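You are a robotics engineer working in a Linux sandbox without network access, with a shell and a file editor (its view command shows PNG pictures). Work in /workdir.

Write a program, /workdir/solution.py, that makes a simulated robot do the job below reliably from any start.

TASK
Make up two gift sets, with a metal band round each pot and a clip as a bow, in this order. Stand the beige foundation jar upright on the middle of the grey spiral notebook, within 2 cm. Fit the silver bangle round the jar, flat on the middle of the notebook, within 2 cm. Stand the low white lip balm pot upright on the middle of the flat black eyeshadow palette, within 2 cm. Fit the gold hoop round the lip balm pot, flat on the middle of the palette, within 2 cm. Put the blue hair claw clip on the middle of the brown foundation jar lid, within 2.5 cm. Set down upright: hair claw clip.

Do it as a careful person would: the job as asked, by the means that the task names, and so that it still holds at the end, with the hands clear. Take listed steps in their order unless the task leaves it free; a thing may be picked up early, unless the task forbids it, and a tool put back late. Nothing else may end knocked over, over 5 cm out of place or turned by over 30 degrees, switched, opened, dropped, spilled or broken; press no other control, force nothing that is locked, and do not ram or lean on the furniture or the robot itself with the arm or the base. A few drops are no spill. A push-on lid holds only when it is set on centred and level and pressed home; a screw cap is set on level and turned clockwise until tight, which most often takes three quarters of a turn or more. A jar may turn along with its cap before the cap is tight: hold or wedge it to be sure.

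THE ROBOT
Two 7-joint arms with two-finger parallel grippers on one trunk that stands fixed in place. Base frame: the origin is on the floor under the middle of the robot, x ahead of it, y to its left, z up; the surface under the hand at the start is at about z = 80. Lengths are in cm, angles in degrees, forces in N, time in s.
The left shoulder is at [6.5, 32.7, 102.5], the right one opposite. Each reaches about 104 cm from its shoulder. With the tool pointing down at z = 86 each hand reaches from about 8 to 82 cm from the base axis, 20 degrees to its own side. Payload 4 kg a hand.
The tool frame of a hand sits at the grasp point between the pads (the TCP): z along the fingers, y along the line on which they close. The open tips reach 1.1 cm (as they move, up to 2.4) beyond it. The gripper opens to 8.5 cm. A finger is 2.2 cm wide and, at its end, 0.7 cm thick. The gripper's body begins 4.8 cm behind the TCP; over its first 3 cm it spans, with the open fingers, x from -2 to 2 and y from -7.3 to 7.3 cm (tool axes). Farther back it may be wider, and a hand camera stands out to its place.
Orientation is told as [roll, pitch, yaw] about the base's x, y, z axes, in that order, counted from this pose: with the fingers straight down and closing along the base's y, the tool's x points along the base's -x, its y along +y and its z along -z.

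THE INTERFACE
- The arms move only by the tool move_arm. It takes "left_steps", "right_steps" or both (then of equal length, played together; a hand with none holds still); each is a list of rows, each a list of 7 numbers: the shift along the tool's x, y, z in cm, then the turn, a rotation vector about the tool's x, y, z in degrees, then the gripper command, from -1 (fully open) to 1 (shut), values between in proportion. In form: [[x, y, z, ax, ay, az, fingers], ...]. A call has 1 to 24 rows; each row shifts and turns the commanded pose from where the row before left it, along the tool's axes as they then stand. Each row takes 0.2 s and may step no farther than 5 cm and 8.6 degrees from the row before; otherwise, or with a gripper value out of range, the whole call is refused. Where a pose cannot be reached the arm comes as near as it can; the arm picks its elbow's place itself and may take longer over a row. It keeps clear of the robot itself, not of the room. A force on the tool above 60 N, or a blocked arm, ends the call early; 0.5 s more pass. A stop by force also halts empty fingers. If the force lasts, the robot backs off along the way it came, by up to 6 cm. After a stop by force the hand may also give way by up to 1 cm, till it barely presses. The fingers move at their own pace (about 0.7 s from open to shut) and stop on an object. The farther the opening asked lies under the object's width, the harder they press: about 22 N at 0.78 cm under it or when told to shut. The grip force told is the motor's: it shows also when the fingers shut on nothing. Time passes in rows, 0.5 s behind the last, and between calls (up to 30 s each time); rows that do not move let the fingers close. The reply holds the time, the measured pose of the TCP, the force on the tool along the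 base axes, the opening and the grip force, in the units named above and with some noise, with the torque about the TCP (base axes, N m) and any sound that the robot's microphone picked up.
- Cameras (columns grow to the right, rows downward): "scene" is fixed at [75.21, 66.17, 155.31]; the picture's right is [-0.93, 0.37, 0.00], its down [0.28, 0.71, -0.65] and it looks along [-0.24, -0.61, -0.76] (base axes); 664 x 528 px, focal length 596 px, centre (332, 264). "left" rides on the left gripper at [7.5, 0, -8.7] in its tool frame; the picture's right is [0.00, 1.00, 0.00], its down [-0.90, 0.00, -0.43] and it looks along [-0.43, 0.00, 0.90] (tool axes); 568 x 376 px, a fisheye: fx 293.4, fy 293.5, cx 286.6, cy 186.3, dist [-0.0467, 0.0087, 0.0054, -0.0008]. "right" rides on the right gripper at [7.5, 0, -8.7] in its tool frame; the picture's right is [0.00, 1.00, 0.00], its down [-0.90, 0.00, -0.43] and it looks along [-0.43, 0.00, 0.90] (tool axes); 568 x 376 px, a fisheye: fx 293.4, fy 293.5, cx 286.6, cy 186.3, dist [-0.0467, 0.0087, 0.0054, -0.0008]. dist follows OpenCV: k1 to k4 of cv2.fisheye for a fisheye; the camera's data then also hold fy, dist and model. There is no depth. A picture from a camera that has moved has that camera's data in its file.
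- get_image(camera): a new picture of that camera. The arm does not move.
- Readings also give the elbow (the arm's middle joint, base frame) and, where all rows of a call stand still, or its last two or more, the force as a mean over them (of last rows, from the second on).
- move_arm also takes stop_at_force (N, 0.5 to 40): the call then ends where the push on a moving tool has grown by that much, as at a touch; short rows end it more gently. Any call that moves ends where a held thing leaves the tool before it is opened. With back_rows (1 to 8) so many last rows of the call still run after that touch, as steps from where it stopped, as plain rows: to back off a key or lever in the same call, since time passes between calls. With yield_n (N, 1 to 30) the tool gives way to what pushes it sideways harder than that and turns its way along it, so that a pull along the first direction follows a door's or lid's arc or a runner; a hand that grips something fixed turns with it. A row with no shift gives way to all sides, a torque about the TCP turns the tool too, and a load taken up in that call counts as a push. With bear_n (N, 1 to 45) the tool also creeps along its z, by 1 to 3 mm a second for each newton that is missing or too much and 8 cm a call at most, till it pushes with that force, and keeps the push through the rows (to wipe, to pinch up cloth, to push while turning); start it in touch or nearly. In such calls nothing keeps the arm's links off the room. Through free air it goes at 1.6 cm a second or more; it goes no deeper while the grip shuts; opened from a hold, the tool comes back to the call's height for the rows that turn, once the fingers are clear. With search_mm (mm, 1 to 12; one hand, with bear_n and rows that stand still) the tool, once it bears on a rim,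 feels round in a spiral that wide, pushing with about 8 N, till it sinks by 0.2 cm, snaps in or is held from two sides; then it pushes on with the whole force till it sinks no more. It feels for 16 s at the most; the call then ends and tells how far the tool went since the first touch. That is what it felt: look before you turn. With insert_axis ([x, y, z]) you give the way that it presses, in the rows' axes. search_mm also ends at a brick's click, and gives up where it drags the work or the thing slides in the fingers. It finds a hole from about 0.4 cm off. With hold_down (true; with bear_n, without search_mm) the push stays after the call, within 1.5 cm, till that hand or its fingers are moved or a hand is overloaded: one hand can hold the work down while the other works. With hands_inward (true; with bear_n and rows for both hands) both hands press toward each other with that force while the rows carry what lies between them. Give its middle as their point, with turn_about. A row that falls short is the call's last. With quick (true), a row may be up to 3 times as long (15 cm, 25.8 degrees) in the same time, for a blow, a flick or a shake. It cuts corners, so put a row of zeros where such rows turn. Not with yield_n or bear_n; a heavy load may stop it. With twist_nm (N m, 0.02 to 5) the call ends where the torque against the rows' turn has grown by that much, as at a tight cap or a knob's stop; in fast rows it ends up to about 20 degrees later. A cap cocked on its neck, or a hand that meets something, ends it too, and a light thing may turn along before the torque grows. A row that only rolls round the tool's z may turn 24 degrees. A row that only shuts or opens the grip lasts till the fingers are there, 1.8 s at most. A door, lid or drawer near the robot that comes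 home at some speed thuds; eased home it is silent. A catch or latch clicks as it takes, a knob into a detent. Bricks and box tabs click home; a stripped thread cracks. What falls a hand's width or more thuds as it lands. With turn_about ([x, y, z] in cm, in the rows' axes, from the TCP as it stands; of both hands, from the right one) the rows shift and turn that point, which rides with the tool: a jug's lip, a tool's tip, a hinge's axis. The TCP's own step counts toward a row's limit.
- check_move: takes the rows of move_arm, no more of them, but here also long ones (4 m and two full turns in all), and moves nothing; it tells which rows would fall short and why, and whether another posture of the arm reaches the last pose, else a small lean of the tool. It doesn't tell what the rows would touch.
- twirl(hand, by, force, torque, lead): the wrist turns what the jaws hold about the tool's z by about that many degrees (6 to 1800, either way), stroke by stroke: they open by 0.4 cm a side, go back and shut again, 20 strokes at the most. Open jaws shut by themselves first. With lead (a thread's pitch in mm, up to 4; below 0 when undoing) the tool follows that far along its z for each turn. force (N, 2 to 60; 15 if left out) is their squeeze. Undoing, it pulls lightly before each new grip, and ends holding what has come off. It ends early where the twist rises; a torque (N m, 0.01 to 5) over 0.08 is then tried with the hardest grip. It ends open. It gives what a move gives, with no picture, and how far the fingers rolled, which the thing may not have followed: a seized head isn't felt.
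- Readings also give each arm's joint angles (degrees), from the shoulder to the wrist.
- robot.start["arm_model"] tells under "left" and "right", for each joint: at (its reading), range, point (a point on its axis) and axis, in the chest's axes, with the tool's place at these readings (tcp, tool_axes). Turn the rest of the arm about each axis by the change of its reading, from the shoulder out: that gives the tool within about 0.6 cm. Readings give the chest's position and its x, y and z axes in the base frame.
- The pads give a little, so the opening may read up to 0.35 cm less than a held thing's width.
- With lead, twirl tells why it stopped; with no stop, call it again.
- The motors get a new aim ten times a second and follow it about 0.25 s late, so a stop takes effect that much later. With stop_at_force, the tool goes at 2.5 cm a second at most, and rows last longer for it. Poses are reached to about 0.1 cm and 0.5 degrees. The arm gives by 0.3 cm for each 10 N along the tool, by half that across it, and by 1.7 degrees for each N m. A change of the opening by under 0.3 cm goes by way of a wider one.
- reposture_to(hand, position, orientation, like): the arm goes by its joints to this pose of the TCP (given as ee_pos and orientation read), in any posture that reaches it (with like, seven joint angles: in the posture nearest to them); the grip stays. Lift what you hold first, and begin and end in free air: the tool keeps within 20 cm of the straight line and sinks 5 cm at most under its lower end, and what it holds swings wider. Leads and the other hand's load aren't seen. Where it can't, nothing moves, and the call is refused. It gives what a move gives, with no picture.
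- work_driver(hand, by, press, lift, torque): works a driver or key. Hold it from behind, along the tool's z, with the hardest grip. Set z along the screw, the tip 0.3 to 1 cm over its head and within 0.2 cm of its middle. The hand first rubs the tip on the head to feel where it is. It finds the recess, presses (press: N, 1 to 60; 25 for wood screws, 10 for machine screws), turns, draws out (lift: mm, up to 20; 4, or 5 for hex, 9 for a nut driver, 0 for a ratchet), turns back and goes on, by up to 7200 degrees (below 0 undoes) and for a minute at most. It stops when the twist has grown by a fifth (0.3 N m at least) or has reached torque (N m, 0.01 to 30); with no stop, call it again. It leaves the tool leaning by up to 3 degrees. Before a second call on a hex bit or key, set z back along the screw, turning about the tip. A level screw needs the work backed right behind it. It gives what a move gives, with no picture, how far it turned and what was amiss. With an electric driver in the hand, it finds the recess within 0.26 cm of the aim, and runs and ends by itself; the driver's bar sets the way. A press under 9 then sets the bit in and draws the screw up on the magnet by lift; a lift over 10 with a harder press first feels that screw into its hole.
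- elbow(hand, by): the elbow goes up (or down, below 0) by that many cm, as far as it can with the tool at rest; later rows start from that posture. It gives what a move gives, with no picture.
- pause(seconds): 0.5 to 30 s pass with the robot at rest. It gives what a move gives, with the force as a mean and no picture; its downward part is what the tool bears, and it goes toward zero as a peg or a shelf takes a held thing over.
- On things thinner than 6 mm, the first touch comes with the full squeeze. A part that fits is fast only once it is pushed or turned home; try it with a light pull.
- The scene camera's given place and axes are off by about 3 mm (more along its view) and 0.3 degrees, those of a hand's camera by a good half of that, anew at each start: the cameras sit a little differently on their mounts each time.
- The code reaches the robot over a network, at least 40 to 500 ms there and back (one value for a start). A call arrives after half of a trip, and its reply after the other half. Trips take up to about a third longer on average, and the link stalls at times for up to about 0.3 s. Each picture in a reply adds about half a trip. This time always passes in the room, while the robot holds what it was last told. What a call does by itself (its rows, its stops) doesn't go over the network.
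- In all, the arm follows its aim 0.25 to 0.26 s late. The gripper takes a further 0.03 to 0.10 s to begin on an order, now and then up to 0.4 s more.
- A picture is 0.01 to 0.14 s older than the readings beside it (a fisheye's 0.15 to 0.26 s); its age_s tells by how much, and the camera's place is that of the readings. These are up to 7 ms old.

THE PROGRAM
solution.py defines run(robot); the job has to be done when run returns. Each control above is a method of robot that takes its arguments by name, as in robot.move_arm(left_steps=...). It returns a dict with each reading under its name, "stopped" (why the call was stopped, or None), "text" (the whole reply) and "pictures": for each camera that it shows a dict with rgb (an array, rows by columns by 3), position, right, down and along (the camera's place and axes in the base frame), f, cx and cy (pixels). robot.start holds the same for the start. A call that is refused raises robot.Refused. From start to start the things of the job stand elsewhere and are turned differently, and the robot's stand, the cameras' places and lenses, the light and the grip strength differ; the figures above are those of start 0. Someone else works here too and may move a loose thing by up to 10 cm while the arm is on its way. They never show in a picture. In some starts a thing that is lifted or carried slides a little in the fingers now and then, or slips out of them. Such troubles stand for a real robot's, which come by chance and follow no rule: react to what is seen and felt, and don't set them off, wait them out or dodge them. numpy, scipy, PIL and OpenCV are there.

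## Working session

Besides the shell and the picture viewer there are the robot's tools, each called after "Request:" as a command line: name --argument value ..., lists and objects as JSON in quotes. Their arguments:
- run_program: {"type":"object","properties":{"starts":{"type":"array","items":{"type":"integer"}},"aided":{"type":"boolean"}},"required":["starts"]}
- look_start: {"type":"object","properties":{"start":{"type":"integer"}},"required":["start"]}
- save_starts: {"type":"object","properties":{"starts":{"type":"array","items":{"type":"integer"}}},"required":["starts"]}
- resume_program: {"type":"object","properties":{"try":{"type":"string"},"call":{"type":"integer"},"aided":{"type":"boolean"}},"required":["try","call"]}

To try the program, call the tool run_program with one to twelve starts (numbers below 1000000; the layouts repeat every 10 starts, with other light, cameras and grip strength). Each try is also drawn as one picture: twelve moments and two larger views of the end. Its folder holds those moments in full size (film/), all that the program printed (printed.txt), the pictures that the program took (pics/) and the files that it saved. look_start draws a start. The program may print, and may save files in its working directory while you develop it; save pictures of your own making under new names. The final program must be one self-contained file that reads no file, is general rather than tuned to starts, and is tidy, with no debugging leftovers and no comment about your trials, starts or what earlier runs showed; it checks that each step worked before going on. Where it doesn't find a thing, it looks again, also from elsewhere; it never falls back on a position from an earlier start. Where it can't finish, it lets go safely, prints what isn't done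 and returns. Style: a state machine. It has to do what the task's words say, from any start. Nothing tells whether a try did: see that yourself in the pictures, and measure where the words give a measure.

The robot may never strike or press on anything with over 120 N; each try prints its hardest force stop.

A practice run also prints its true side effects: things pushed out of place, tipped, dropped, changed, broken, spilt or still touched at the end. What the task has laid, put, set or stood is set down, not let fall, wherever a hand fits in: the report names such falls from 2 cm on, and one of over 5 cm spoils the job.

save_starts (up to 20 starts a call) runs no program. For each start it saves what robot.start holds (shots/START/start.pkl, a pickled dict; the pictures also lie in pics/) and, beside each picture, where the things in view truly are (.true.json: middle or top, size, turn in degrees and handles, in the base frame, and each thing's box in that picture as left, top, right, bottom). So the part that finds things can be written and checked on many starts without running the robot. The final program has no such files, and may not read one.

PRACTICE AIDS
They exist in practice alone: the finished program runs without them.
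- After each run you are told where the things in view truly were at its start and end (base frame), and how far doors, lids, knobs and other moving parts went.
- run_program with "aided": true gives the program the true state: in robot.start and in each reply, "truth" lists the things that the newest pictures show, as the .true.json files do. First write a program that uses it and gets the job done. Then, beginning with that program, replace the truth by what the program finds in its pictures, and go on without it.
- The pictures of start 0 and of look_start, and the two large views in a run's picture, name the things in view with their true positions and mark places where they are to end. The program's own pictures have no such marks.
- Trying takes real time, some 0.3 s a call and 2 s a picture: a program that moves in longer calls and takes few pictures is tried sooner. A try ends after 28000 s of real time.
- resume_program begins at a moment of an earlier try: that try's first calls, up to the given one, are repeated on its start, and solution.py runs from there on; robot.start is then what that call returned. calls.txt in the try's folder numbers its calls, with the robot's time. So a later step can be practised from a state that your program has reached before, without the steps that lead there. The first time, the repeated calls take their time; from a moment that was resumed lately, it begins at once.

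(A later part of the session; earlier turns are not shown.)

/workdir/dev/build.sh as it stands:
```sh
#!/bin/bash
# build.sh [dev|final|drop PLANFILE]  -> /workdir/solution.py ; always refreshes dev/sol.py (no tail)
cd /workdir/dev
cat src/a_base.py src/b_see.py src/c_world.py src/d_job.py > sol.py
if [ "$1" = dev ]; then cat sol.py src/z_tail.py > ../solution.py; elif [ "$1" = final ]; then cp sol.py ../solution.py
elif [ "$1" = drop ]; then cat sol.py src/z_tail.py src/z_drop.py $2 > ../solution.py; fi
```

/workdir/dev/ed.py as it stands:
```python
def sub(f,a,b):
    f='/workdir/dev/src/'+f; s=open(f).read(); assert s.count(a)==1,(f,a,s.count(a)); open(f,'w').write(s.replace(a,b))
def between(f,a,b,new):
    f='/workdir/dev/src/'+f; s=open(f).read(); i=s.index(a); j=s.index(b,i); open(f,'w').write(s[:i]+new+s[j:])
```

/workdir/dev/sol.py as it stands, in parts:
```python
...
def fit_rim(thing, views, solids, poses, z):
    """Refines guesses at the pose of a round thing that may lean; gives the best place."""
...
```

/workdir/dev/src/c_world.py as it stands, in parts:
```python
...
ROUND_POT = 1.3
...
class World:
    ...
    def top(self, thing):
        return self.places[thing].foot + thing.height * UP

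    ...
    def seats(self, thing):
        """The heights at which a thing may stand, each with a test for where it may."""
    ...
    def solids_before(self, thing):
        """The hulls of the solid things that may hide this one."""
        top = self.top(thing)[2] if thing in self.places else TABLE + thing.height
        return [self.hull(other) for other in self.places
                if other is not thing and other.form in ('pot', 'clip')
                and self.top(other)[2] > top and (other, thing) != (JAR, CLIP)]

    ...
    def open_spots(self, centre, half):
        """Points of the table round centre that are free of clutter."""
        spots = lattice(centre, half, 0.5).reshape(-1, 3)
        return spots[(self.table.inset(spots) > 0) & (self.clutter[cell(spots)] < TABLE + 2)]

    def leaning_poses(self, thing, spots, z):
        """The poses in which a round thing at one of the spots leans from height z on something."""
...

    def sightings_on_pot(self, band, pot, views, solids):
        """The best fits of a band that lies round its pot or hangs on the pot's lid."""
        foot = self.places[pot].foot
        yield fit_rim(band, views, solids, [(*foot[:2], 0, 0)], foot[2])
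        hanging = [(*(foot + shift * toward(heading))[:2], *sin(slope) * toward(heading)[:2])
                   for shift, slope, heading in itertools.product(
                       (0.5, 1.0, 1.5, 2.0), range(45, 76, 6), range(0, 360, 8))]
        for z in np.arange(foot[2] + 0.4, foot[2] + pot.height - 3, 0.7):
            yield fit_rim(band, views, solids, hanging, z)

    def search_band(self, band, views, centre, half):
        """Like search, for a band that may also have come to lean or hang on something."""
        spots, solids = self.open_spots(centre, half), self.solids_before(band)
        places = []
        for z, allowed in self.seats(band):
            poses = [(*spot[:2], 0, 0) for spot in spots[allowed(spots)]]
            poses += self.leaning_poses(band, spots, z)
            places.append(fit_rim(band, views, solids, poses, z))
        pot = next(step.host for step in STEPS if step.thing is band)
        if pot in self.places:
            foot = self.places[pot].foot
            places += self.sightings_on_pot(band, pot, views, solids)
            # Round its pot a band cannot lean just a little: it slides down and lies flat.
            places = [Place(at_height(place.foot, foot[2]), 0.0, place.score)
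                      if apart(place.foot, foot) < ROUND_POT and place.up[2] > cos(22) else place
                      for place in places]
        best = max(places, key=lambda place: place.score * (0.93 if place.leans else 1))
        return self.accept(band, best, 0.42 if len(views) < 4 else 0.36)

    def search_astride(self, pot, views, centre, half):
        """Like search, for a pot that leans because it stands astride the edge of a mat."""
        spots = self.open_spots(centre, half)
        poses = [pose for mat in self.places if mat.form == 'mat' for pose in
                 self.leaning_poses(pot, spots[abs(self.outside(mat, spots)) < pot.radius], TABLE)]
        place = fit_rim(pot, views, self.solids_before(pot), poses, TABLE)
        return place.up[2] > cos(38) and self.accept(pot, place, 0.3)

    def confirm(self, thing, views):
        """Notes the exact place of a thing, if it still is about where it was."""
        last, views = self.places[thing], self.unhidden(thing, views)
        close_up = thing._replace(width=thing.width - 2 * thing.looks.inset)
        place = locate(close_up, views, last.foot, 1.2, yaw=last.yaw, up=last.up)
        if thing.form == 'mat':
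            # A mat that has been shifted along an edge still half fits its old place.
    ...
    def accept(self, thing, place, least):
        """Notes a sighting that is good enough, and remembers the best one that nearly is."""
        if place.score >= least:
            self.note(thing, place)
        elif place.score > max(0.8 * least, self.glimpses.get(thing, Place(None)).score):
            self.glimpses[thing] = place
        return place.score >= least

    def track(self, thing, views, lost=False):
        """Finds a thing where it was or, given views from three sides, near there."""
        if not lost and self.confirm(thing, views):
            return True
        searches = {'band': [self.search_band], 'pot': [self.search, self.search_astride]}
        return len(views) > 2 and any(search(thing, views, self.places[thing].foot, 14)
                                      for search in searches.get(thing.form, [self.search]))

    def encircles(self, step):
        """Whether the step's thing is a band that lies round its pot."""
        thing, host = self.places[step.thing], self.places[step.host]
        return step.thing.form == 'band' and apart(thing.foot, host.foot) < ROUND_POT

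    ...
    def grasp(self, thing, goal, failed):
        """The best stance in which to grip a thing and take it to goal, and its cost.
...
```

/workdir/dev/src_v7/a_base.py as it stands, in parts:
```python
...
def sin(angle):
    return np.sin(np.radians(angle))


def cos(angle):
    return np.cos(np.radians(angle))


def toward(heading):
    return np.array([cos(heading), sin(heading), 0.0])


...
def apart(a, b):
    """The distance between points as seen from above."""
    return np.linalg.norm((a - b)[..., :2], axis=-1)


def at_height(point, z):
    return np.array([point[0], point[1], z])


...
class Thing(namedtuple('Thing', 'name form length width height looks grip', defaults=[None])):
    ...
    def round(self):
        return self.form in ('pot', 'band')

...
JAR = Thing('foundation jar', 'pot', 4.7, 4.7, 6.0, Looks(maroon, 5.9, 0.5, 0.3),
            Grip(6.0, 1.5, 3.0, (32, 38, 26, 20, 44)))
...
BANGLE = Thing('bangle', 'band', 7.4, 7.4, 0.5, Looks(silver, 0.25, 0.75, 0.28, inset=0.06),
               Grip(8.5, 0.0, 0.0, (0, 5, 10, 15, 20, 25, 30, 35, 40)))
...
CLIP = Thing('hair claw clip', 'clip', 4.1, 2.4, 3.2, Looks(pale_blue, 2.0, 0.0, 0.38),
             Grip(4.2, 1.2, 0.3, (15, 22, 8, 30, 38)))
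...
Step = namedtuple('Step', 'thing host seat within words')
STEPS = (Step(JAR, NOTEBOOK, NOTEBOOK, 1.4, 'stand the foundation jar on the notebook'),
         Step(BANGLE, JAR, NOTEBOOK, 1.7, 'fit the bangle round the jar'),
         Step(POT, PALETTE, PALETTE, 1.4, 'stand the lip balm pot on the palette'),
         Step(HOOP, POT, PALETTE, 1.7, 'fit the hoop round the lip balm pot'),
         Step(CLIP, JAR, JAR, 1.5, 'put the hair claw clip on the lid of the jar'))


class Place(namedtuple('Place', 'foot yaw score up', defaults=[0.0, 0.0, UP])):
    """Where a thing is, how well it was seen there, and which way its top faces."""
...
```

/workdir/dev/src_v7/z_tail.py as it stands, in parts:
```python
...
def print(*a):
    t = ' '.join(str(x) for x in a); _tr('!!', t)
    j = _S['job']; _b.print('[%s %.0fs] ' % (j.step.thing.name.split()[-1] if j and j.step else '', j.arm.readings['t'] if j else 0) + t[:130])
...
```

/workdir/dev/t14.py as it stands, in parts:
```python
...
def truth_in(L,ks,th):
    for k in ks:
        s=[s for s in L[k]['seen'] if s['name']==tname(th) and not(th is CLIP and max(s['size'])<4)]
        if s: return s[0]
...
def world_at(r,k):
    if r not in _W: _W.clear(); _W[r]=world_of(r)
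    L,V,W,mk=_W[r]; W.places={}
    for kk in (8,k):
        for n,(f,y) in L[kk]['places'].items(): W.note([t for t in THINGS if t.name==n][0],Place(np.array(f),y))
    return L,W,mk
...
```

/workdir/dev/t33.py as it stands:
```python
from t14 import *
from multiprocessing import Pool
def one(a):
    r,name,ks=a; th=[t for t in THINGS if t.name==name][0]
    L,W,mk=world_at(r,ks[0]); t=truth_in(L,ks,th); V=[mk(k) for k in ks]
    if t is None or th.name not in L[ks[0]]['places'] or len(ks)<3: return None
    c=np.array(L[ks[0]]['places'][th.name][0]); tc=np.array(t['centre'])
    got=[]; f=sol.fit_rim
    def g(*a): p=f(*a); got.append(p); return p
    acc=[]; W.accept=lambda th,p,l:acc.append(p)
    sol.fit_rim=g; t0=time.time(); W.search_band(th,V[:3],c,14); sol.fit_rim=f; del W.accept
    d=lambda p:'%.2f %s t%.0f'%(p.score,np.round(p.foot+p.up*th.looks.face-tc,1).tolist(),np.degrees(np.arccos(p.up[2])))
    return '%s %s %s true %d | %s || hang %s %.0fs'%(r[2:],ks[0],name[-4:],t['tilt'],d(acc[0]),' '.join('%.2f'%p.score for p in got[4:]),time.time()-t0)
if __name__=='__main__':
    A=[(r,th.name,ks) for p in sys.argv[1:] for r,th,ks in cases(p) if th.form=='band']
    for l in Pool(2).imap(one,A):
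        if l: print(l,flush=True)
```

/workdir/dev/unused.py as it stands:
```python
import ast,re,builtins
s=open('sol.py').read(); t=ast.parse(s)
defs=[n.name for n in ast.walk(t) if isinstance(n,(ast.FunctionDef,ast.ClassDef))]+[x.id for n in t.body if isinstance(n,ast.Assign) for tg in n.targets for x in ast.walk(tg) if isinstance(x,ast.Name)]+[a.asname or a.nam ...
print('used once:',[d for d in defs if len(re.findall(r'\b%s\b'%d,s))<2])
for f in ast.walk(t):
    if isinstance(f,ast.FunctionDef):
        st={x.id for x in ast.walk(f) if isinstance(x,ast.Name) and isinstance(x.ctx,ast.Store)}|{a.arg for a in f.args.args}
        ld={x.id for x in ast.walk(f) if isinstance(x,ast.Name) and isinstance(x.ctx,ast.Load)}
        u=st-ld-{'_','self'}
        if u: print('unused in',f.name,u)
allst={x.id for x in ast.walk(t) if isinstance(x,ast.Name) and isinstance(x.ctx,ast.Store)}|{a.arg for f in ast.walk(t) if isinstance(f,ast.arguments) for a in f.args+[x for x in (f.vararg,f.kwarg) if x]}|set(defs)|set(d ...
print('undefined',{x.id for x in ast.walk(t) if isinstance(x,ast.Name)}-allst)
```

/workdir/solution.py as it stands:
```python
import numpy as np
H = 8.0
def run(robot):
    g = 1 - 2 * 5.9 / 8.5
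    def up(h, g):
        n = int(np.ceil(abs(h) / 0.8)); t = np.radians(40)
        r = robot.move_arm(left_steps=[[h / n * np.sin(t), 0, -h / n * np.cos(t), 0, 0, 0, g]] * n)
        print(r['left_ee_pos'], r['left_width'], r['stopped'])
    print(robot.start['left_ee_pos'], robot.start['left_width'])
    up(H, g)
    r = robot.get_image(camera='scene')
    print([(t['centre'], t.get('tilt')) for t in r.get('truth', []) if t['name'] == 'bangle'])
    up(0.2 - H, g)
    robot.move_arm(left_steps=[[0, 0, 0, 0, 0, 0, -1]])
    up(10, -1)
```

```bash
cd /workdir/dev; cat src/z_drop.py plan4.py; cat t34.py; cat t14.py; ls /workdir; ls /workdir/runs | tail -30
```

```text
# ======================= deliberate drops, to exercise the recovery (development only)
_DROP = {}
_play = Arm.play
def _drop_play(self, poses, pace, **k):
    j = _S['job']
    if not (j and j.hold and not k and _S['state'] in ('carry', 'put') and _DROP.get(j.hold.thing)):
        return _play(self, poses, pace, **k)
    th = j.hold.thing; d, zmin = _DROP[th][0]
    if len(poses) == 1:
        n = max(1, int(np.ceil(np.linalg.norm(poses[0][0] - self.aim[0]) / pace)))
        poses = [(self.aim[0] + (poses[0][0] - self.aim[0]) * (i + 1) / n, poses[0][1]) for i in range(n)]
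    feet = [p + R @ j.hold.foot for p, R in poses]
    idx = [i for i, f in enumerate(feet) if apart(f, j.target()) < d and f[2] > zmin]
    if not idx:
        return _play(self, poses, pace)
    i = idx[0]; _DROP[th].pop(0); rows = []; keep = self.opening
    def fake(r, aim, **k): rows.extend(r); self.aim = aim
    self.send = fake
    if i: _play(self, poses[:i], pace)
    self.opening = th.width + 0.5
    _play(self, [poses[i]], pace)
    del self.send
    rows = rows + [self.row()] * 3
    while len(rows) > 24:
        part = rows[:-8][:24]; self.readings = self.robot.move_arm(left_steps=part); rows = rows[len(part):]
    self.readings = self.robot.move_arm(left_steps=rows); self.opening = min(keep, 3.0); self.readings = self.robot.move_arm(left_steps=[self.row()]); self.aim = self.pose
    _tr('  DROP', th.name, 'd %.1f' % apart(feet[i], j.target()), 'z %.1f' % feet[i][2])
    return 'test drop'
Arm.play = _drop_play
_run = run
def run(robot):
    rng = np.random.default_rng(int(abs(robot.start['left_force'][0]) * 1000 + robot.start['pictures']['left']['rgb'][::40, ::40].sum()))
    _DROP.update(PLAN(rng))
    _run(robot)
def PLAN(r):
    return {BANGLE: [(r.uniform(0.3, 0.6), 88)], HOOP: [(r.uniform(0.3, 0.6), 85)]}
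from t14 import *
ims=[]
for r,ks in (('025_start130',(14,15,16)),('025_start135',(14,15,16)),('025_start131',(18,19,20)),('025_start131',(18,19,20,21)),('025_start131',(18,19,20,21,22))):
    L,W,mk=world_at(r,ks[0]); V=[mk(k) for k in ks]; W.confirm(JAR,V[:3])
    P=list(W.sightings_on_pot(BANGLE,JAR,V,W.solids_before(BANGLE)))
    print(r,len(ks),' | '.join('%.2f %s t%.0f'%(p.score,np.round(p.foot-W.places[JAR].foot,1).tolist(),np.degrees(np.arccos(p.up[2]))) for p in P))
    if len(ks)>3: continue
    p=max(P[1:],key=lambda p:p.score)
    for v in V:
        im=(v.rgb*255).astype(np.uint8).copy(); pts=p.foot+(np.array([toward(a) for a in range(0,360,12)])*3.45+0.25*UP)@tipped_axes(p.up)
        c=v.pixel(W.top(JAR)-2*UP); im=cv2.resize(cv2.getRectSubPix(im,(140,140),(float(c[0]),float(c[1]))),(280,280))
        for q in (v.pixel(pts)-c)*2+140: cv2.circle(im,(int(q[0]),int(q[1])),1,(0,255,0),-1)
        ims.append(im)
Image.fromarray(np.vstack([np.hstack(ims[i:i+3]) for i in range(0,9,3)])).save('/workdir/v/a.png')
from h import *
import re,os,pickle
def cases(prefix):
    for d in sorted(glob.glob('/workdir/runs/%s*'%prefix)):
        r=os.path.basename(d); L=runlog(r); lines=open(d+'/trace.txt').read().split('\n')
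        for i,l in enumerate(lines):
            if 'DROP' not in l: continue
            name=l.split('DROP ')[1].split(' d ')[0]
            k=next((int(x.split()[1]) for x in lines[i:] if x.startswith('  pic')),None)
            if k is None: continue
            ks=[k]
            while ks[-1]+1<len(L) and L[ks[-1]+1]['tag'] in('find '+name,'approach '+name) and len(ks)<3: ks.append(ks[-1]+1)
            yield r,[t for t in THINGS if t.name==name][0],ks
def truth_in(L,ks,th):
    for k in ks:
        s=[s for s in L[k]['seen'] if s['name']==tname(th) and not(th is CLIP and max(s['size'])<4)]
        if s: return s[0]
_W={}
def world_at(r,k):
    if r not in _W: _W.clear(); _W[r]=world_of(r)
    L,V,W,mk=_W[r]; W.places={}
    for kk in (8,k):
        for n,(f,y) in L[kk]['places'].items(): W.note([t for t in THINGS if t.name==n][0],Place(np.array(f),y))
    return L,W,mk
if __name__=='__main__':
  ims=[]
  for r,th,ks in cases(sys.argv[1]):
    if th.form!='band' or r.endswith('40') and ks[0]!=36: continue
    L,W,mk=world_at(r,ks[0]); t=truth_in(L,ks,th); V=W.unhidden(th,[mk(k) for k in ks[:2]]); c=np.array(L[ks[0]]['places'][th.name][0])
    t0=time.time()
    flat=max((locate(th,V,at_height(c,z),14,a) for z,a in W.seats(th)),key=lambda p:p.score)
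    lean=max(W.leaning_places(th,V,c,14),key=lambda p:p.score,default=flat)
    tc=np.array(t['centre']); e=lambda p:np.round(p.foot+p.up*th.looks.face-tc,1).tolist()
    print(r[-2:],ks,th.name,'true tilt',min(t['tilt'],180-t['tilt']),'| flat %.2f'%flat.score,e(flat),'| lean %.2f'%lean.score,e(lean),'tilt %.0f'%np.degrees(np.arccos(lean.up[2])),'%.0fs'%(time.time()-t0),flush=True)
dev
pics
runs
shots
solution.py
start0
v
022_start108
022_start109
023_start110
023_start111
023_start112
023_start113
023_start114
023_start115
023_start116
023_start117
023_start118
023_start119
024_start120
024_start121
024_start122
024_start123
024_start124
024_start125
024_start126
024_start127
024_start128
024_start129
025_start130
025_start131
025_start132
025_start134
025_start135
025_start136
026_start135
027_start135
```

```bash
cd /workdir/dev; cat > e40.py <<'EOF'
from ed import *
between('c_world.py',"""    def sightings_on_pot(self""","""    def search_astride""",'''    def search_band(self, band, views, centre, half):
        """Like search, for a band that may also have come to lean on something."""
        spots, solids = self.open_spots(centre, half), self.solids_before(band)
        places = []
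        for z, allowed in self.seats(band):
            poses = [(*spot[:2], 0, 0) for spot in spots[allowed(spots)]]
            poses += self.leaning_poses(band, spots, z)
            places.append(fit_rim(band, views, solids, poses, z))
        if HOSTS[band] in self.places:
            foot = self.places[HOSTS[band]].foot
            places.append(fit_rim(band, views, solids, [(*foot[:2], 0, 0)], foot[2]))
            # Round its pot a band cannot lean just a little: it slides down and lies flat.
            places = [Place(at_height(place.foot, foot[2]), 0.0, place.score)
                      if apart(place.foot, foot) < ROUND_POT and place.up[2] > cos(22) else place
                      for place in places]
        best = max(places, key=lambda place: place.score * (0.93 if place.leans else 1))
        return self.accept(band, best, 0.42 if len(views) < 4 else 0.36)

    def search_hanging(self, band, views, centre, half):
        """Like search, for a band that was lost above its pot and hangs steeply on the lid."""
        pot = self.places.get(HOSTS[band])
        if len(views) < 5 or pot is None or apart(pot.foot, centre) > half / 2:
            return False
        poses = [(*(pot.foot + shift * toward(heading))[:2], *sin(slope) * toward(heading)[:2])
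                 for shift, slope, heading in itertools.product(
                     (0.5, 1.0, 1.5, 2.0), range(54, 76, 5), range(0, 360, 8))]
        fits = (fit_rim(band, views, self.solids_before(band), poses, pot.foot[2] + z)
                for z in np.arange(0.4, HOSTS[band].height - 3, 0.7))
        best = max((fit for fit in fits if fit.up[2] < cos(52)), key=lambda fit: fit.score,
                   default=Place(centre))
        return best.score > 0.37 and self.accept(band, best, 0.37)

''')
sub('c_world.py',"""        searches = {'band': [self.search_band], 'pot': [self.search, self.search_astride]}
""","""        searches = {'band': [self.search_band, self.search_hanging],
                    'pot': [self.search, self.search_astride]}
""")
sub('a_base.py',"""         Step(CLIP, JAR, JAR, 1.5, 'put the hair claw clip on the lid of the jar'))
""","""         Step(CLIP, JAR, JAR, 1.5, 'put the hair claw clip on the lid of the jar'))
HOSTS = {step.thing: step.host for step in STEPS}
""")
EOF
python3 e40.py; ./build.sh; cat > t35.py <<'EOF'
from t14 import *
for r,ks in (('025_start131',(18,19,20,21,22)),):
    L,W,mk=world_at(r,ks[0]); V=[mk(k) for k in ks]; W.confirm(JAR,V[:3])
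    c=W.places[BANGLE].foot.copy()
    for n in (3,4,5):
        t0=time.time(); ok=W.track(BANGLE,V[:n],lost=True); p=W.places[BANGLE]
        print(r,n,ok,'%.2f %s t%.0f'%(p.score,np.round(p.foot-W.places[JAR].foot,1).tolist(),np.degrees(np.arccos(p.up[2]))),'%.0fs'%(time.time()-t0))
    print(truth_in(L,ks,BANGLE))
    print(W.encircles(STEPS[1]))
    print(W.grasp(BANGLE,W.top(JAR),[]))
EOF
python3 t35.py; python3 t33.py 025 021
```

```text
025_start131 3 False 0.00 [0.1, 0.1, -1.1] t0 8s
025_start131 4 False 0.00 [0.1, 0.1, -1.1] t0 10s
025_start131 5 True 0.36 [0.7, -0.2, 3.1] t60 12s
{'name': 'bangle', 'centre': [55.8, 1.2, 85.4], 'size': [7.4, 7.4, 0.5], 'yaw': 16.0, 'tilt': 60, 'foot_top_z': [81.2, 89.6]}
True
(Stance(position=array([55.64712953,  1.30263326, 84.3029966 ]), heading=np.float64(-22.574657497428895), tilt=-10), np.float64(0.5172155399526255))
5_start130 14 ngle true 0 | 0.49 [-0.1, 0.4, 0.0] t0 || hang  8s
5_start130 24 hoop true 37 | 0.47 [-0.4, 0.1, 0.0] t39 || hang  9s
5_start131 18 ngle true 60 | 0.30 [-4.3, -2.2, -1.5] t48 || hang  9s
5_start131 98 hoop true 0 | 0.68 [0.0, -0.0, -0.0] t0 || hang  9s
5_start132 14 ngle true 180 | 0.59 [-0.5, 0.4, 0.0] t0 || hang  8s
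5_start132 26 hoop true 0 | 0.78 [-0.5, 0.0, -0.0] t0 || hang  11s
5_start134 18 ngle true 180 | 0.60 [-0.1, -0.0, 0.0] t0 || hang  8s
5_start134 30 hoop true 0 | 0.48 [0.2, 0.1, -0.0] t0 || hang  9s
5_start135 14 ngle true 0 | 0.49 [-0.2, 0.1, 0.0] t0 || hang  8s
5_start135 27 hoop true 17 | 0.65 [0.0, 0.1, 0.2] t21 || hang  8s
5_start136 14 ngle true 180 | 0.65 [-0.1, 0.3, 0.0] t0 || hang  8s
5_start136 26 hoop true 0 | 0.43 [0.0, 0.3, -0.0] t0 || hang  9s
1_start90 18 ngle true 0 | 0.58 [-0.0, 0.0, 0.0] t0 || hang  9s
1_start90 22 ngle true 65 | 0.35 [3.4, -12.7, -3.9] t8 || hang  8s
1_start90 42 hoop true 16 | 0.64 [-0.0, 0.1, -0.2] t14 || hang  10s
1_start90 49 hoop true 0 | 0.68 [-0.0, 0.1, -0.0] t0 || hang  9s
1_start92 18 ngle true 0 | 0.68 [0.0, -0.1, 0.0] t0 || hang  9s
1_start92 22 ngle true 56 | 0.47 [-0.0, 0.0, -0.1] t57 || hang  8s
1_start92 41 hoop true 23 | 0.57 [0.1, -0.0, 0.2] t28 || hang  10s
1_start92 48 hoop true 33 | 0.45 [-0.1, -0.0, -0.9] t24 || hang  9s
1_start93 18 ngle true 0 | 0.46 [-0.2, 0.2, 0.0] t0 || hang  7s
1_start93 22 ngle true 67 | 0.39 [0.0, 0.3, 0.0] t71 || hang  7s
1_start93 56 hoop true 0 | 0.69 [-0.1, 0.1, -0.0] t0 || hang  9s
1_start93 60 hoop true 18 | 0.66 [-0.1, 0.1, 0.1] t21 || hang  8s
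1_start94 22 ngle true 0 | 0.54 [-0.3, 0.2, 0.0] t0 || hang  8s
1_start94 26 ngle true 180 | 0.61 [-0.3, 0.0, -0.4] t10 || hang  8s
1_start94 45 hoop true 16 | 0.64 [-0.1, -0.1, 0.1] t20 || hang  10s
1_start94 52 hoop true 0 | 0.72 [-0.1, 0.1, -0.0] t0 || hang  9s
1_start95 18 ngle true 0 | 0.67 [-0.2, 0.1, 0.0] t0 || hang  8s
1_start95 22 ngle true 0 | 0.64 [-0.1, 0.0, 0.0] t0 || hang  8s
1_start95 43 hoop true 0 | 0.64 [-0.1, 0.1, -0.0] t0 || hang  9s
1_start95 47 hoop true 0 | 0.37 [-0.3, 0.2, -0.0] t0 || hang  8s
1_start96 18 ngle true 0 | 0.61 [-0.3, 0.0, 0.0] t0 || hang  8s
1_start96 22 ngle true 0 | 0.59 [-0.3, -0.0, 0.0] t0 || hang  8s
1_start96 38 hoop true 21 | 0.58 [-0.1, 0.1, -0.2] t18 || hang  10s
1_start96 45 hoop true 0 | 0.70 [-0.2, 0.1, -0.0] t0 || hang  9s
```

```bash
cd /workdir/dev; ./build.sh drop plan4.py; python3 unused.py; awk 'length>100' sol.py; cat tr.sh; grep -n "DROP" ../runs/025_start131/trace.txt
```

```text
used once: ['prepare', 'survey', 'choose', 'find', 'approach', 'slide_out', 'carry', 'check', 'recover', 'lay_down', 'leave']
unused in gold {'light'}
undefined set()
#!/bin/bash
# tr.sh RUN T0 T1 : compact trace between robot times
awk -v a=$2 -v b=$3 '{ if (match($0,/ t [0-9.]+/)) t=substr($0,RSTART+3,RLENGTH-3)+0; if (t>=a && t<=b) print }' /workdir/runs/$1/trace.txt | grep -v "CHOOSE" | sed -E 's/ q \[[^]]*\]//; s/ err \[[^]]*\] F/ F/; s/ cpu [0-9]+//; s/\{.stop_at_force.: 3\}/s3/; s/stopped in row ([0-9]+) .left hand.:/STOP\1/' | cut -c1-${4:-135}
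101:  DROP bangle d 0.0 z 88.6
419:  DROP hoop d 0.0 z 85.6
```

Request:
run_program --starts '[131,135]' --aided true

```text
start 131: the program ran to its end; ended at 679 s after 296 calls; force stops 0; side effects: none; picture: runs/028_start131/film.png
truly, at the start (base frame, cm): foundation jar middle [77.0, 37.4, 82.8], turned -120.0 degrees; spiral notebook middle [54.4, 1.8, 80.7], turned -139.0 degrees; bangle middle [82.3, 0.7, 80.2], turned 25.0 degrees; lip balm pot middle [75.1, 32.8, 81.1], turned -125.0 degrees; eyeshadow palette middle [59.0, 21.6, 80.4], turned -135.0 degrees; hoop earring middle [74.8, 9.9, 80.2], turned -29.0 degrees; hair claw clip middle [70.1, 20.1, 81.6], turned -125.0 degrees; foundation jar lid middle [77.0, 37.4, 84.7], turned -120.0 degrees; perfume bottle cap middle [70.7, 28.0, 85.9], turned -120.0 degrees; eyeshadow palette lid middle [59.0, 21.6, 81.3], turned to -0.0 degrees (shut 0.0, open 120.0); perfume bottle middle [70.7, 28.0, 83.1], turned -120.0 degrees; hair cream tube middle [79.2, 27.9, 96.7], turned -117.0 degrees; notebook cover middle [55.1, 1.6, 81.0], turned to -0.0 degrees (shut 0.0, open 180.0); lip balm pot lid middle [75.1, 32.8, 82.1], turned -125.0 degrees; hair claw clip middle [72.4, 23.6, 81.2], turned -147.0 degrees; hair claw jaw middle [73.0, 22.7, 80.9], turned to -0.0 degrees (shut 0.0, open 50.0)
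truly, at the end (base frame, cm): foundation jar middle [54.7, 1.6, 83.9], turned -168.0 degrees; spiral notebook middle [54.4, 1.8, 80.7], turned -139.0 degrees; bangle middle [54.6, 1.6, 81.3], turned -53.0 degrees; lip balm pot middle [59.1, 21.6, 82.6], turned -126.0 degrees; eyeshadow palette middle [59.0, 21.5, 80.4], turned -135.0 degrees; hoop earring middle [59.1, 21.7, 81.7], turned 108.0 degrees; hair claw clip middle [54.7, 2.3, 88.7], turned 178.0 degrees; foundation jar lid middle [54.7, 1.6, 85.8], turned -168.0 degrees; lip balm pot lid middle [59.1, 21.6, 83.6], turned -126.0 degrees; eyeshadow palette lid middle [59.0, 21.6, 81.3], turned to -0.0 degrees (shut 0.0, open 120.0); perfume bottle cap middle [70.7, 28.0, 85.9], turned -120.0 degrees; hair claw jaw middle [54.6, 1.0, 88.5], turned to -0.0 degrees (shut 0.0, open 50.0); perfume bottle middle [70.7, 28.0, 83.1], turned -120.0 degrees; hair cream tube middle [79.2, 27.9, 96.7], turned -117.0 degrees; hair claw clip middle [72.4, 23.6, 81.2], turned -147.0 degrees; notebook cover middle [55.1, 1.6, 81.0], turned to -0.0 degrees (shut 0.0, open 180.0)
truly, parts that move: eyeshadow palette lid turns from 0 (shut) to 120 (open) degrees: -0 at the start, -0 to -0 on the way, -0 at the end; notebook cover turns from 0 (shut) to 180 (open) degrees: -0 at the start, -0 to -0 on the way, -0 at the end; hair claw jaw turns from 0 (shut) to 50 (open) degrees: -0 at the start, -0 to -0 on the way, -0 at the end; hair claw jaw turns from 0 (shut) to 50 (open) degrees: -0 at the start, -0 to -0 on the way, -0 at the end; hair claw jaw turns from 0 (shut) to 50 (open) degrees: -0 at the start, -0 to -0 on the way, -0 at the end; hair claw jaw turns from 0 (shut) to 50 (open) degrees: -0 at the start, -0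 to -0 on the way, -0 at the end; hair claw jaw turns from 0 (shut) to 50 (open) degrees: -0 at the start, -0 to -0 on the way, -0 at the end; trinket box lid turns from 0 (shut) to 110 (open) degrees: 21.8 at the start, 21.8 to 21.8 on the way, 21.8 at the end
[bangle 160s] Setback in CARRY: test drop
[hoop 444s] Setback in CARRY: test drop
[clip 679s] Both gift sets are made up.

start 135: the program ran to its end; ended at 461 s after 232 calls; force stops 0; side effects: none; picture: runs/028_start135/film.png
truly, at the start (base frame, cm): foundation jar middle [73.5, 33.9, 82.8], turned -120.0 degrees; spiral notebook middle [48.5, -1.7, 80.7], turned -135.0 degrees; bangle middle [60.6, 7.4, 80.2], turned 61.0 degrees; lip balm pot middle [71.6, 29.3, 81.1], turned -125.0 degrees; eyeshadow palette middle [55.5, 18.0, 80.4], turned -135.0 degrees; hoop earring middle [74.6, -4.9, 80.2], turned -166.0 degrees; hair claw clip middle [66.6, 16.6, 81.6], turned -125.0 degrees; foundation jar lid middle [73.5, 33.9, 84.7], turned -120.0 degrees; eyeshadow palette lid middle [55.5, 18.0, 81.3], turned to -0.0 degrees (shut 0.0, open 120.0); perfume bottle cap middle [67.2, 24.4, 85.9], turned -120.0 degrees; perfume bottle middle [67.2, 24.4, 83.1], turned -120.0 degrees; hair cream tube middle [75.7, 24.4, 96.7], turned -117.0 degrees; lip balm pot lid middle [71.6, 29.3, 82.1], turned -125.0 degrees; hair claw clip middle [68.9, 20.0, 81.2], turned -147.0 degrees; hair claw jaw middle [67.6, 15.8, 81.4], turned to -0.0 degrees (shut 0.0, open 50.0); hair claw jaw middle [69.4, 19.1, 80.9], turned to -0.0 degrees (shut 0.0, open 50.0)
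truly, at the end (base frame, cm): foundation jar middle [49.2, -2.1, 83.9], turned -104.0 degrees; spiral notebook middle [48.5, -1.7, 80.7], turned -135.0 degrees; bangle middle [49.2, -2.0, 81.3], turned 55.0 degrees; lip balm pot middle [55.6, 18.1, 82.6], turned -126.0 degrees; eyeshadow palette middle [55.5, 18.0, 80.4], turned -135.0 degrees; hoop earring middle [55.5, 18.1, 81.7], turned 173.0 degrees; hair claw clip middle [49.3, -1.5, 88.7], turned 171.0 degrees; foundation jar lid middle [49.2, -2.1, 85.8], turned -104.0 degrees; lip balm pot lid middle [55.6, 18.1, 83.6], turned -126.0 degrees; eyeshadow palette lid middle [55.5, 18.0, 81.3], turned to -0.0 degrees (shut 0.0, open 120.0); perfume bottle cap middle [67.2, 24.4, 85.9], turned -120.0 degrees; perfume bottle middle [67.2, 24.4, 83.1], turned -120.0 degrees; hair cream tube middle [75.7, 24.4, 96.7], turned -117.0 degrees; hair claw jaw middle [49.1, -2.8, 88.5], turned to -0.0 degrees (shut 0.0, open 50.0); hair claw clip middle [68.9, 20.0, 81.2], turned -147.0 degrees; hair claw jaw middle [69.4, 19.1, 80.9], turned to -0.0 degrees (shut 0.0, open 50.0)
truly, parts that move: eyeshadow palette lid turns from 0 (shut) to 120 (open) degrees: -0 at the start, -0 to -0 on the way, -0 at the end; hair claw jaw turns from 0 (shut) to 50 (open) degrees: -0 at the start, -0 to -0 on the way, -0 at the end; hair claw jaw turns from 0 (shut) to 50 (open) degrees: -0 at the start, -0 to -0 on the way, -0 at the end; hair claw jaw turns from 0 (shut) to 50 (open) degrees: -0 at the start, -0 to -0 on the way, -0 at the end; notebook cover turns from 0 (shut) to 180 (open) degrees: -0 at the start, -0 to -0 on the way, -0 at the end; hair claw jaw turns from 0 (shut) to 50 (open) degrees: -0 at the start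, -0 to -0 on the way, -0 at the end; hair claw jaw turns from 0 (shut) to 50 (open) degrees: -0 at the start, -0 to -0 on the way, -0 at the end; trinket box lid turns from 0 (shut) to 110 (open) degrees: 21.8 at the start, 21.8 to 21.8 on the way, 21.8 at the end
[bangle 136s] Setback in APPROACH: the bangle is no longer where it was
[bangle 201s] Setback in CARRY: test drop
[hoop 341s] Setback in CARRY: test drop
[clip 461s] Both gift sets are made up.
```

```bash
cd /workdir/dev; ./tr.sh 028_start131 150 330 150 | grep -v "move_arm\|pause" | head -70
```

```text
  mv 2  t 151.7 [82.14, 0.39, 82.85] h-45 t35 F [0.0, -0.2, 0.1] w 7.28 42.0  
  DROP bangle d 0.0 z 88.6
!! Setback in CARRY: test drop
== RECOVER bangle t 159.9
  mv 2  t 162.4 [54.67, 1.72, 92.0] h-68 t35 F [-0.7, -0.1, 0.3] w 3.01 0.1  
== FIND bangle t 162.4
  mv 1  t 164.1 [54.67, 1.72, 91.96] h-68 t35 F [0.5, 0.0, -0.3] w 8.51 0.0  
  mv 4  t 166.7 [52.28, 6.33, 92.59] h-63 t30 F [1.7, 2.1, -0.6] w 8.51 0.0  
  pic 14
  mv 13  t 174.8 [64.68, 10.55, 95.24] h-33 t-0 F [0.2, -0.6, -0.7] w 8.51 0.1  
  pic 15
  mv 13  t 181.3 [54.78, 20.93, 94.22] h-48 t40 F [0.0, -0.6, 0.0] w 8.51 0.0  
  mv 1  t 182.3 [54.78, 20.91, 92.55] h-48 t40 F [0.7, -0.6, 0.1] w 8.51 0.0  
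  pic 16
  see spiral notebook OK 0.54 [55.4, 1.34, 80.0] yaw 131 lean 0 err [0.3, -0.26] tilt None yaw None z None
  see foundation jar OK 0.59 [54.74, 1.53, 81.1] yaw -47 lean 0 err [0.04, 0.03] tilt 0 yaw -168.0 z [81.1, 86.7]
  see bangle no 0.40 [42.89, 1.33, 81.43] yaw 0 lean 24 err [-12.11, 0.53] tilt 55 yaw 16.0 z [81.5, 89.3]
  mv 22  t 204.8 [55.63, -1.85, 95.31] h-78 t0 F [0.2, -0.1, -0.6] w 8.51 0.0  
  pic 17
  see bangle no 0.34 [40.74, 3.38, 81.28] yaw 0 lean 22 err [-14.26, 2.58] tilt 55 yaw 16.0 z [81.5, 89.3]
  mv 12  t 222.4 [41.35, 1.92, 94.22] h-78 t40 F [-0.1, -0.4, 0.0] w 8.51 0.1  
  mv 1  t 223.5 [41.29, 1.86, 92.5] h-78 t40 F [-0.7, 0.3, 0.5] w 8.51 0.1  
  pic 18
  see bangle no 0.28 [40.7, 3.34, 81.37] yaw 0 lean 23 err [-14.3, 2.54] tilt 55 yaw 16.0 z [81.5, 89.3]
  see bangle OK 0.40 [54.88, 0.84, 85.06] yaw 0 lean 53 err [-0.12, 0.04] tilt 55 yaw 16.0 z [81.5, 89.3]
== APPROACH bangle t 226.7
  grasp bangle [54.88, 0.83, 85.14] h-68 t-10 cost 0.49 yaw 0
  mv 13  t 250.7 [54.93, 0.86, 91.98] h-68 t-10 F [1.0, -0.4, -0.6] w 8.51 0.0  
  mv 2  t 251.9 [55.01, 0.87, 88.21] h-68 t-10 F [-0.5, -0.2, 0.2] w 8.51 0.0  
== GRIP bangle t 251.9
  mv 2  t 253.1 [54.97, 0.81, 86.61] h-68 t-10 F [-0.8, 0.3, 0.2] w 8.51 0.1  
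  mv 4 s3 t 254.8 [54.96, 0.88, 84.55] h-68 t-10 F [0.7, -0.2, 0.4] w 8.51 0.1  
  mv 1  t 256.2 [54.97, 0.89, 84.62] h-68 t-10 F [0.5, 0.7, 0.3] w 7.2 41.5  
== LAY_DOWN bangle t 256.2
  mv 5  t 259.8 [55.08, 0.83, 90.02] h-68 t-10 F [-1.0, -0.2, -0.1] w 7.2 42.0  
  mv 2  t 261.0 [55.81, -0.68, 89.99] h-68 t-10 F [-0.8, 0.0, -0.2] w 7.2 42.2  
  mv 3 s3 t 262.4 [55.92, -0.6, 89.05] h-68 t-10 F [0.5, 0.3, -0.5] w 7.2 41.6  
  mv 1  t 263.4 [56.7, -2.24, 89.05] h-68 t-10 F [0.1, 0.6, -0.2] w 7.2 41.6  
  mv 5 s3 t 265.3 [56.71, -2.25, 86.51] h-68 t-10 F [0.2, 0.3, -1.2] w 7.2 41.6  
  mv 2  t 266.5 [58.27, -3.92, 86.6] h-76 t-3 F [0.1, -0.4, -1.2] w 7.2 41.4  
  mv 3 s3 t 267.9 [58.33, -3.91, 85.03] h-75 t-3 F [-0.3, -0.2, 0.4] w 7.2 41.6  
  mv 13  t 271.5 [62.44, -1.23, 85.98] h-126 t43 F [-0.8, -0.8, -0.3] w 7.2 42.3  
  mv 3  t 272.9 [62.41, -1.38, 82.99] h-126 t43 F [-1.1, 0.6, 2.7] w 7.2 42.2  
  mv 3 s3 t 274.2 [62.41, -1.38, 83.0] h-126 t43 F [-0.2, 0.8, 1.4] w 7.2 41.3 STOP3 the force on the tool changed by as much as was asked; the comman
  mv 2 s3 t 275.5 [62.43, -1.28, 83.89] h-126 t43 F [-0.8, 0.1, -0.9] w 7.2 41.6  
  mv 3 s3 t 277.0 [62.51, -1.37, 83.14] h-126 t43 F [0.5, -0.1, 0.1] w 7.2 42.0  
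  mv 1  t 278.2 [62.5, -1.34, 83.24] h-126 t43 F [-0.6, -0.3, 0.4] w 8.52 0.1  
  mv 3  t 279.6 [62.49, -1.21, 86.29] h-126 t43 F [-0.5, -1.0, 0.6] w 8.52 0.0  
== FIND bangle t 279.6
  mv 2  t 282.0 [62.47, -1.06, 89.6] h-126 t43 F [0.5, -0.7, -0.8] w 8.52 0.1  
  mv 10  t 284.9 [60.28, 3.48, 96.01] h-61 t30 F [0.7, 0.2, 0.2] w 8.52 0.0  
  pic 19
  mv 9  t 290.5 [49.79, -4.15, 98.64] h-61 t0 F [-0.7, -0.1, 0.2] w 8.52 0.0  
  pic 20
  mv 20  t 298.5 [62.37, 18.15, 97.59] h-46 t40 F [-0.7, -0.2, -0.5] w 8.52 0.1  
  mv 1  t 299.5 [62.31, 18.18, 95.83] h-46 t40 F [-0.5, -0.8, 0.0] w 8.52 0.0  
  pic 21
  see spiral notebook OK 0.65 [55.55, 1.19, 80.0] yaw 131 lean 0 err [0.45, -0.41] tilt None yaw None z None
  see foundation jar OK 0.72 [54.69, 1.58, 81.1] yaw -47 lean 0 err [-0.01, -0.02] tilt 0 yaw -168.0 z [81.1, 86.7]
  see bangle OK 0.57 [62.77, -0.81, 81.1] yaw 0 lean 0 err [-0.03, -0.01] tilt 0 yaw -52.0 z [81.1, 81.6]
== APPROACH bangle t 300.8
  grasp bangle [62.77, -0.81, 82.18] h-45 t0 cost 0.04 yaw 270
  mv 15  t 316.7 [62.78, -0.65, 87.36] h-45 t-0 F [0.1, -0.1, 0.1] w 8.52 0.1  
  mv 2  t 318.0 [62.69, -0.62, 85.22] h-45 t0 F [-0.5, 0.9, 0.3] w 8.52 0.0  
  pic 22
  see bangle OK 0.30 [62.97, -1.06, 81.1] yaw 270 lean 0 err [0.17, -0.26] tilt 0 yaw -52.0 z [81.1, 81.6]
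== GRIP bangle t 319.3
  mv 2  t 321.3 [62.88, -1.0, 83.66] h-33 t-0 F [0.2, 0.8, 0.2] w 8.52 0.1  
  mv 4 s3 t 323.1 [62.97, -1.0, 82.15] h-33 t0 F [1.1, -0.5, 2.0] w 8.52 0.4 STOP4 the force on the tool changed by as much as was asked; the commande
  mv 1  t 324.7 [63.09, -1.02, 82.64] h-33 t1 F [-0.3, -1.1, 5.6] w 7.31 41.3  
```

View /workdir/runs/028_start131/film.png

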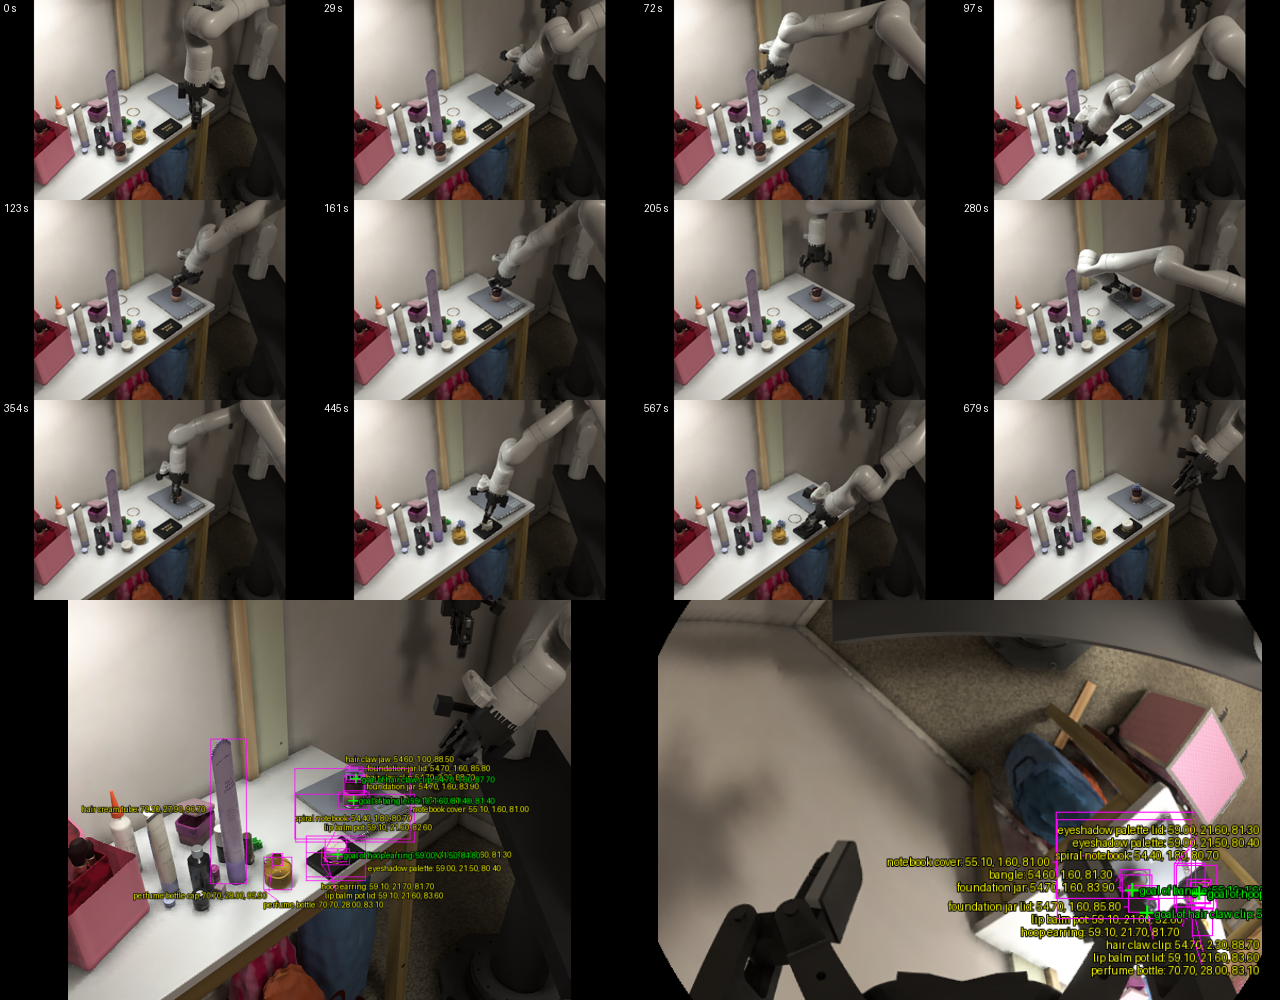

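```bash
cd /workdir/dev; cp -r src src_v8; ./build.sh final; cd ..; python3 -c "import solution; print('ok')"; rm -rf __pycache__; wc -l solution.py; grep -n "truth\|open(\|pickle\|_tr(" solution.py; md5sum solution.py
```

```text
ok
1653 solution.py
024dd13fbe68899890b06bd62c5997fb  solution.py
```

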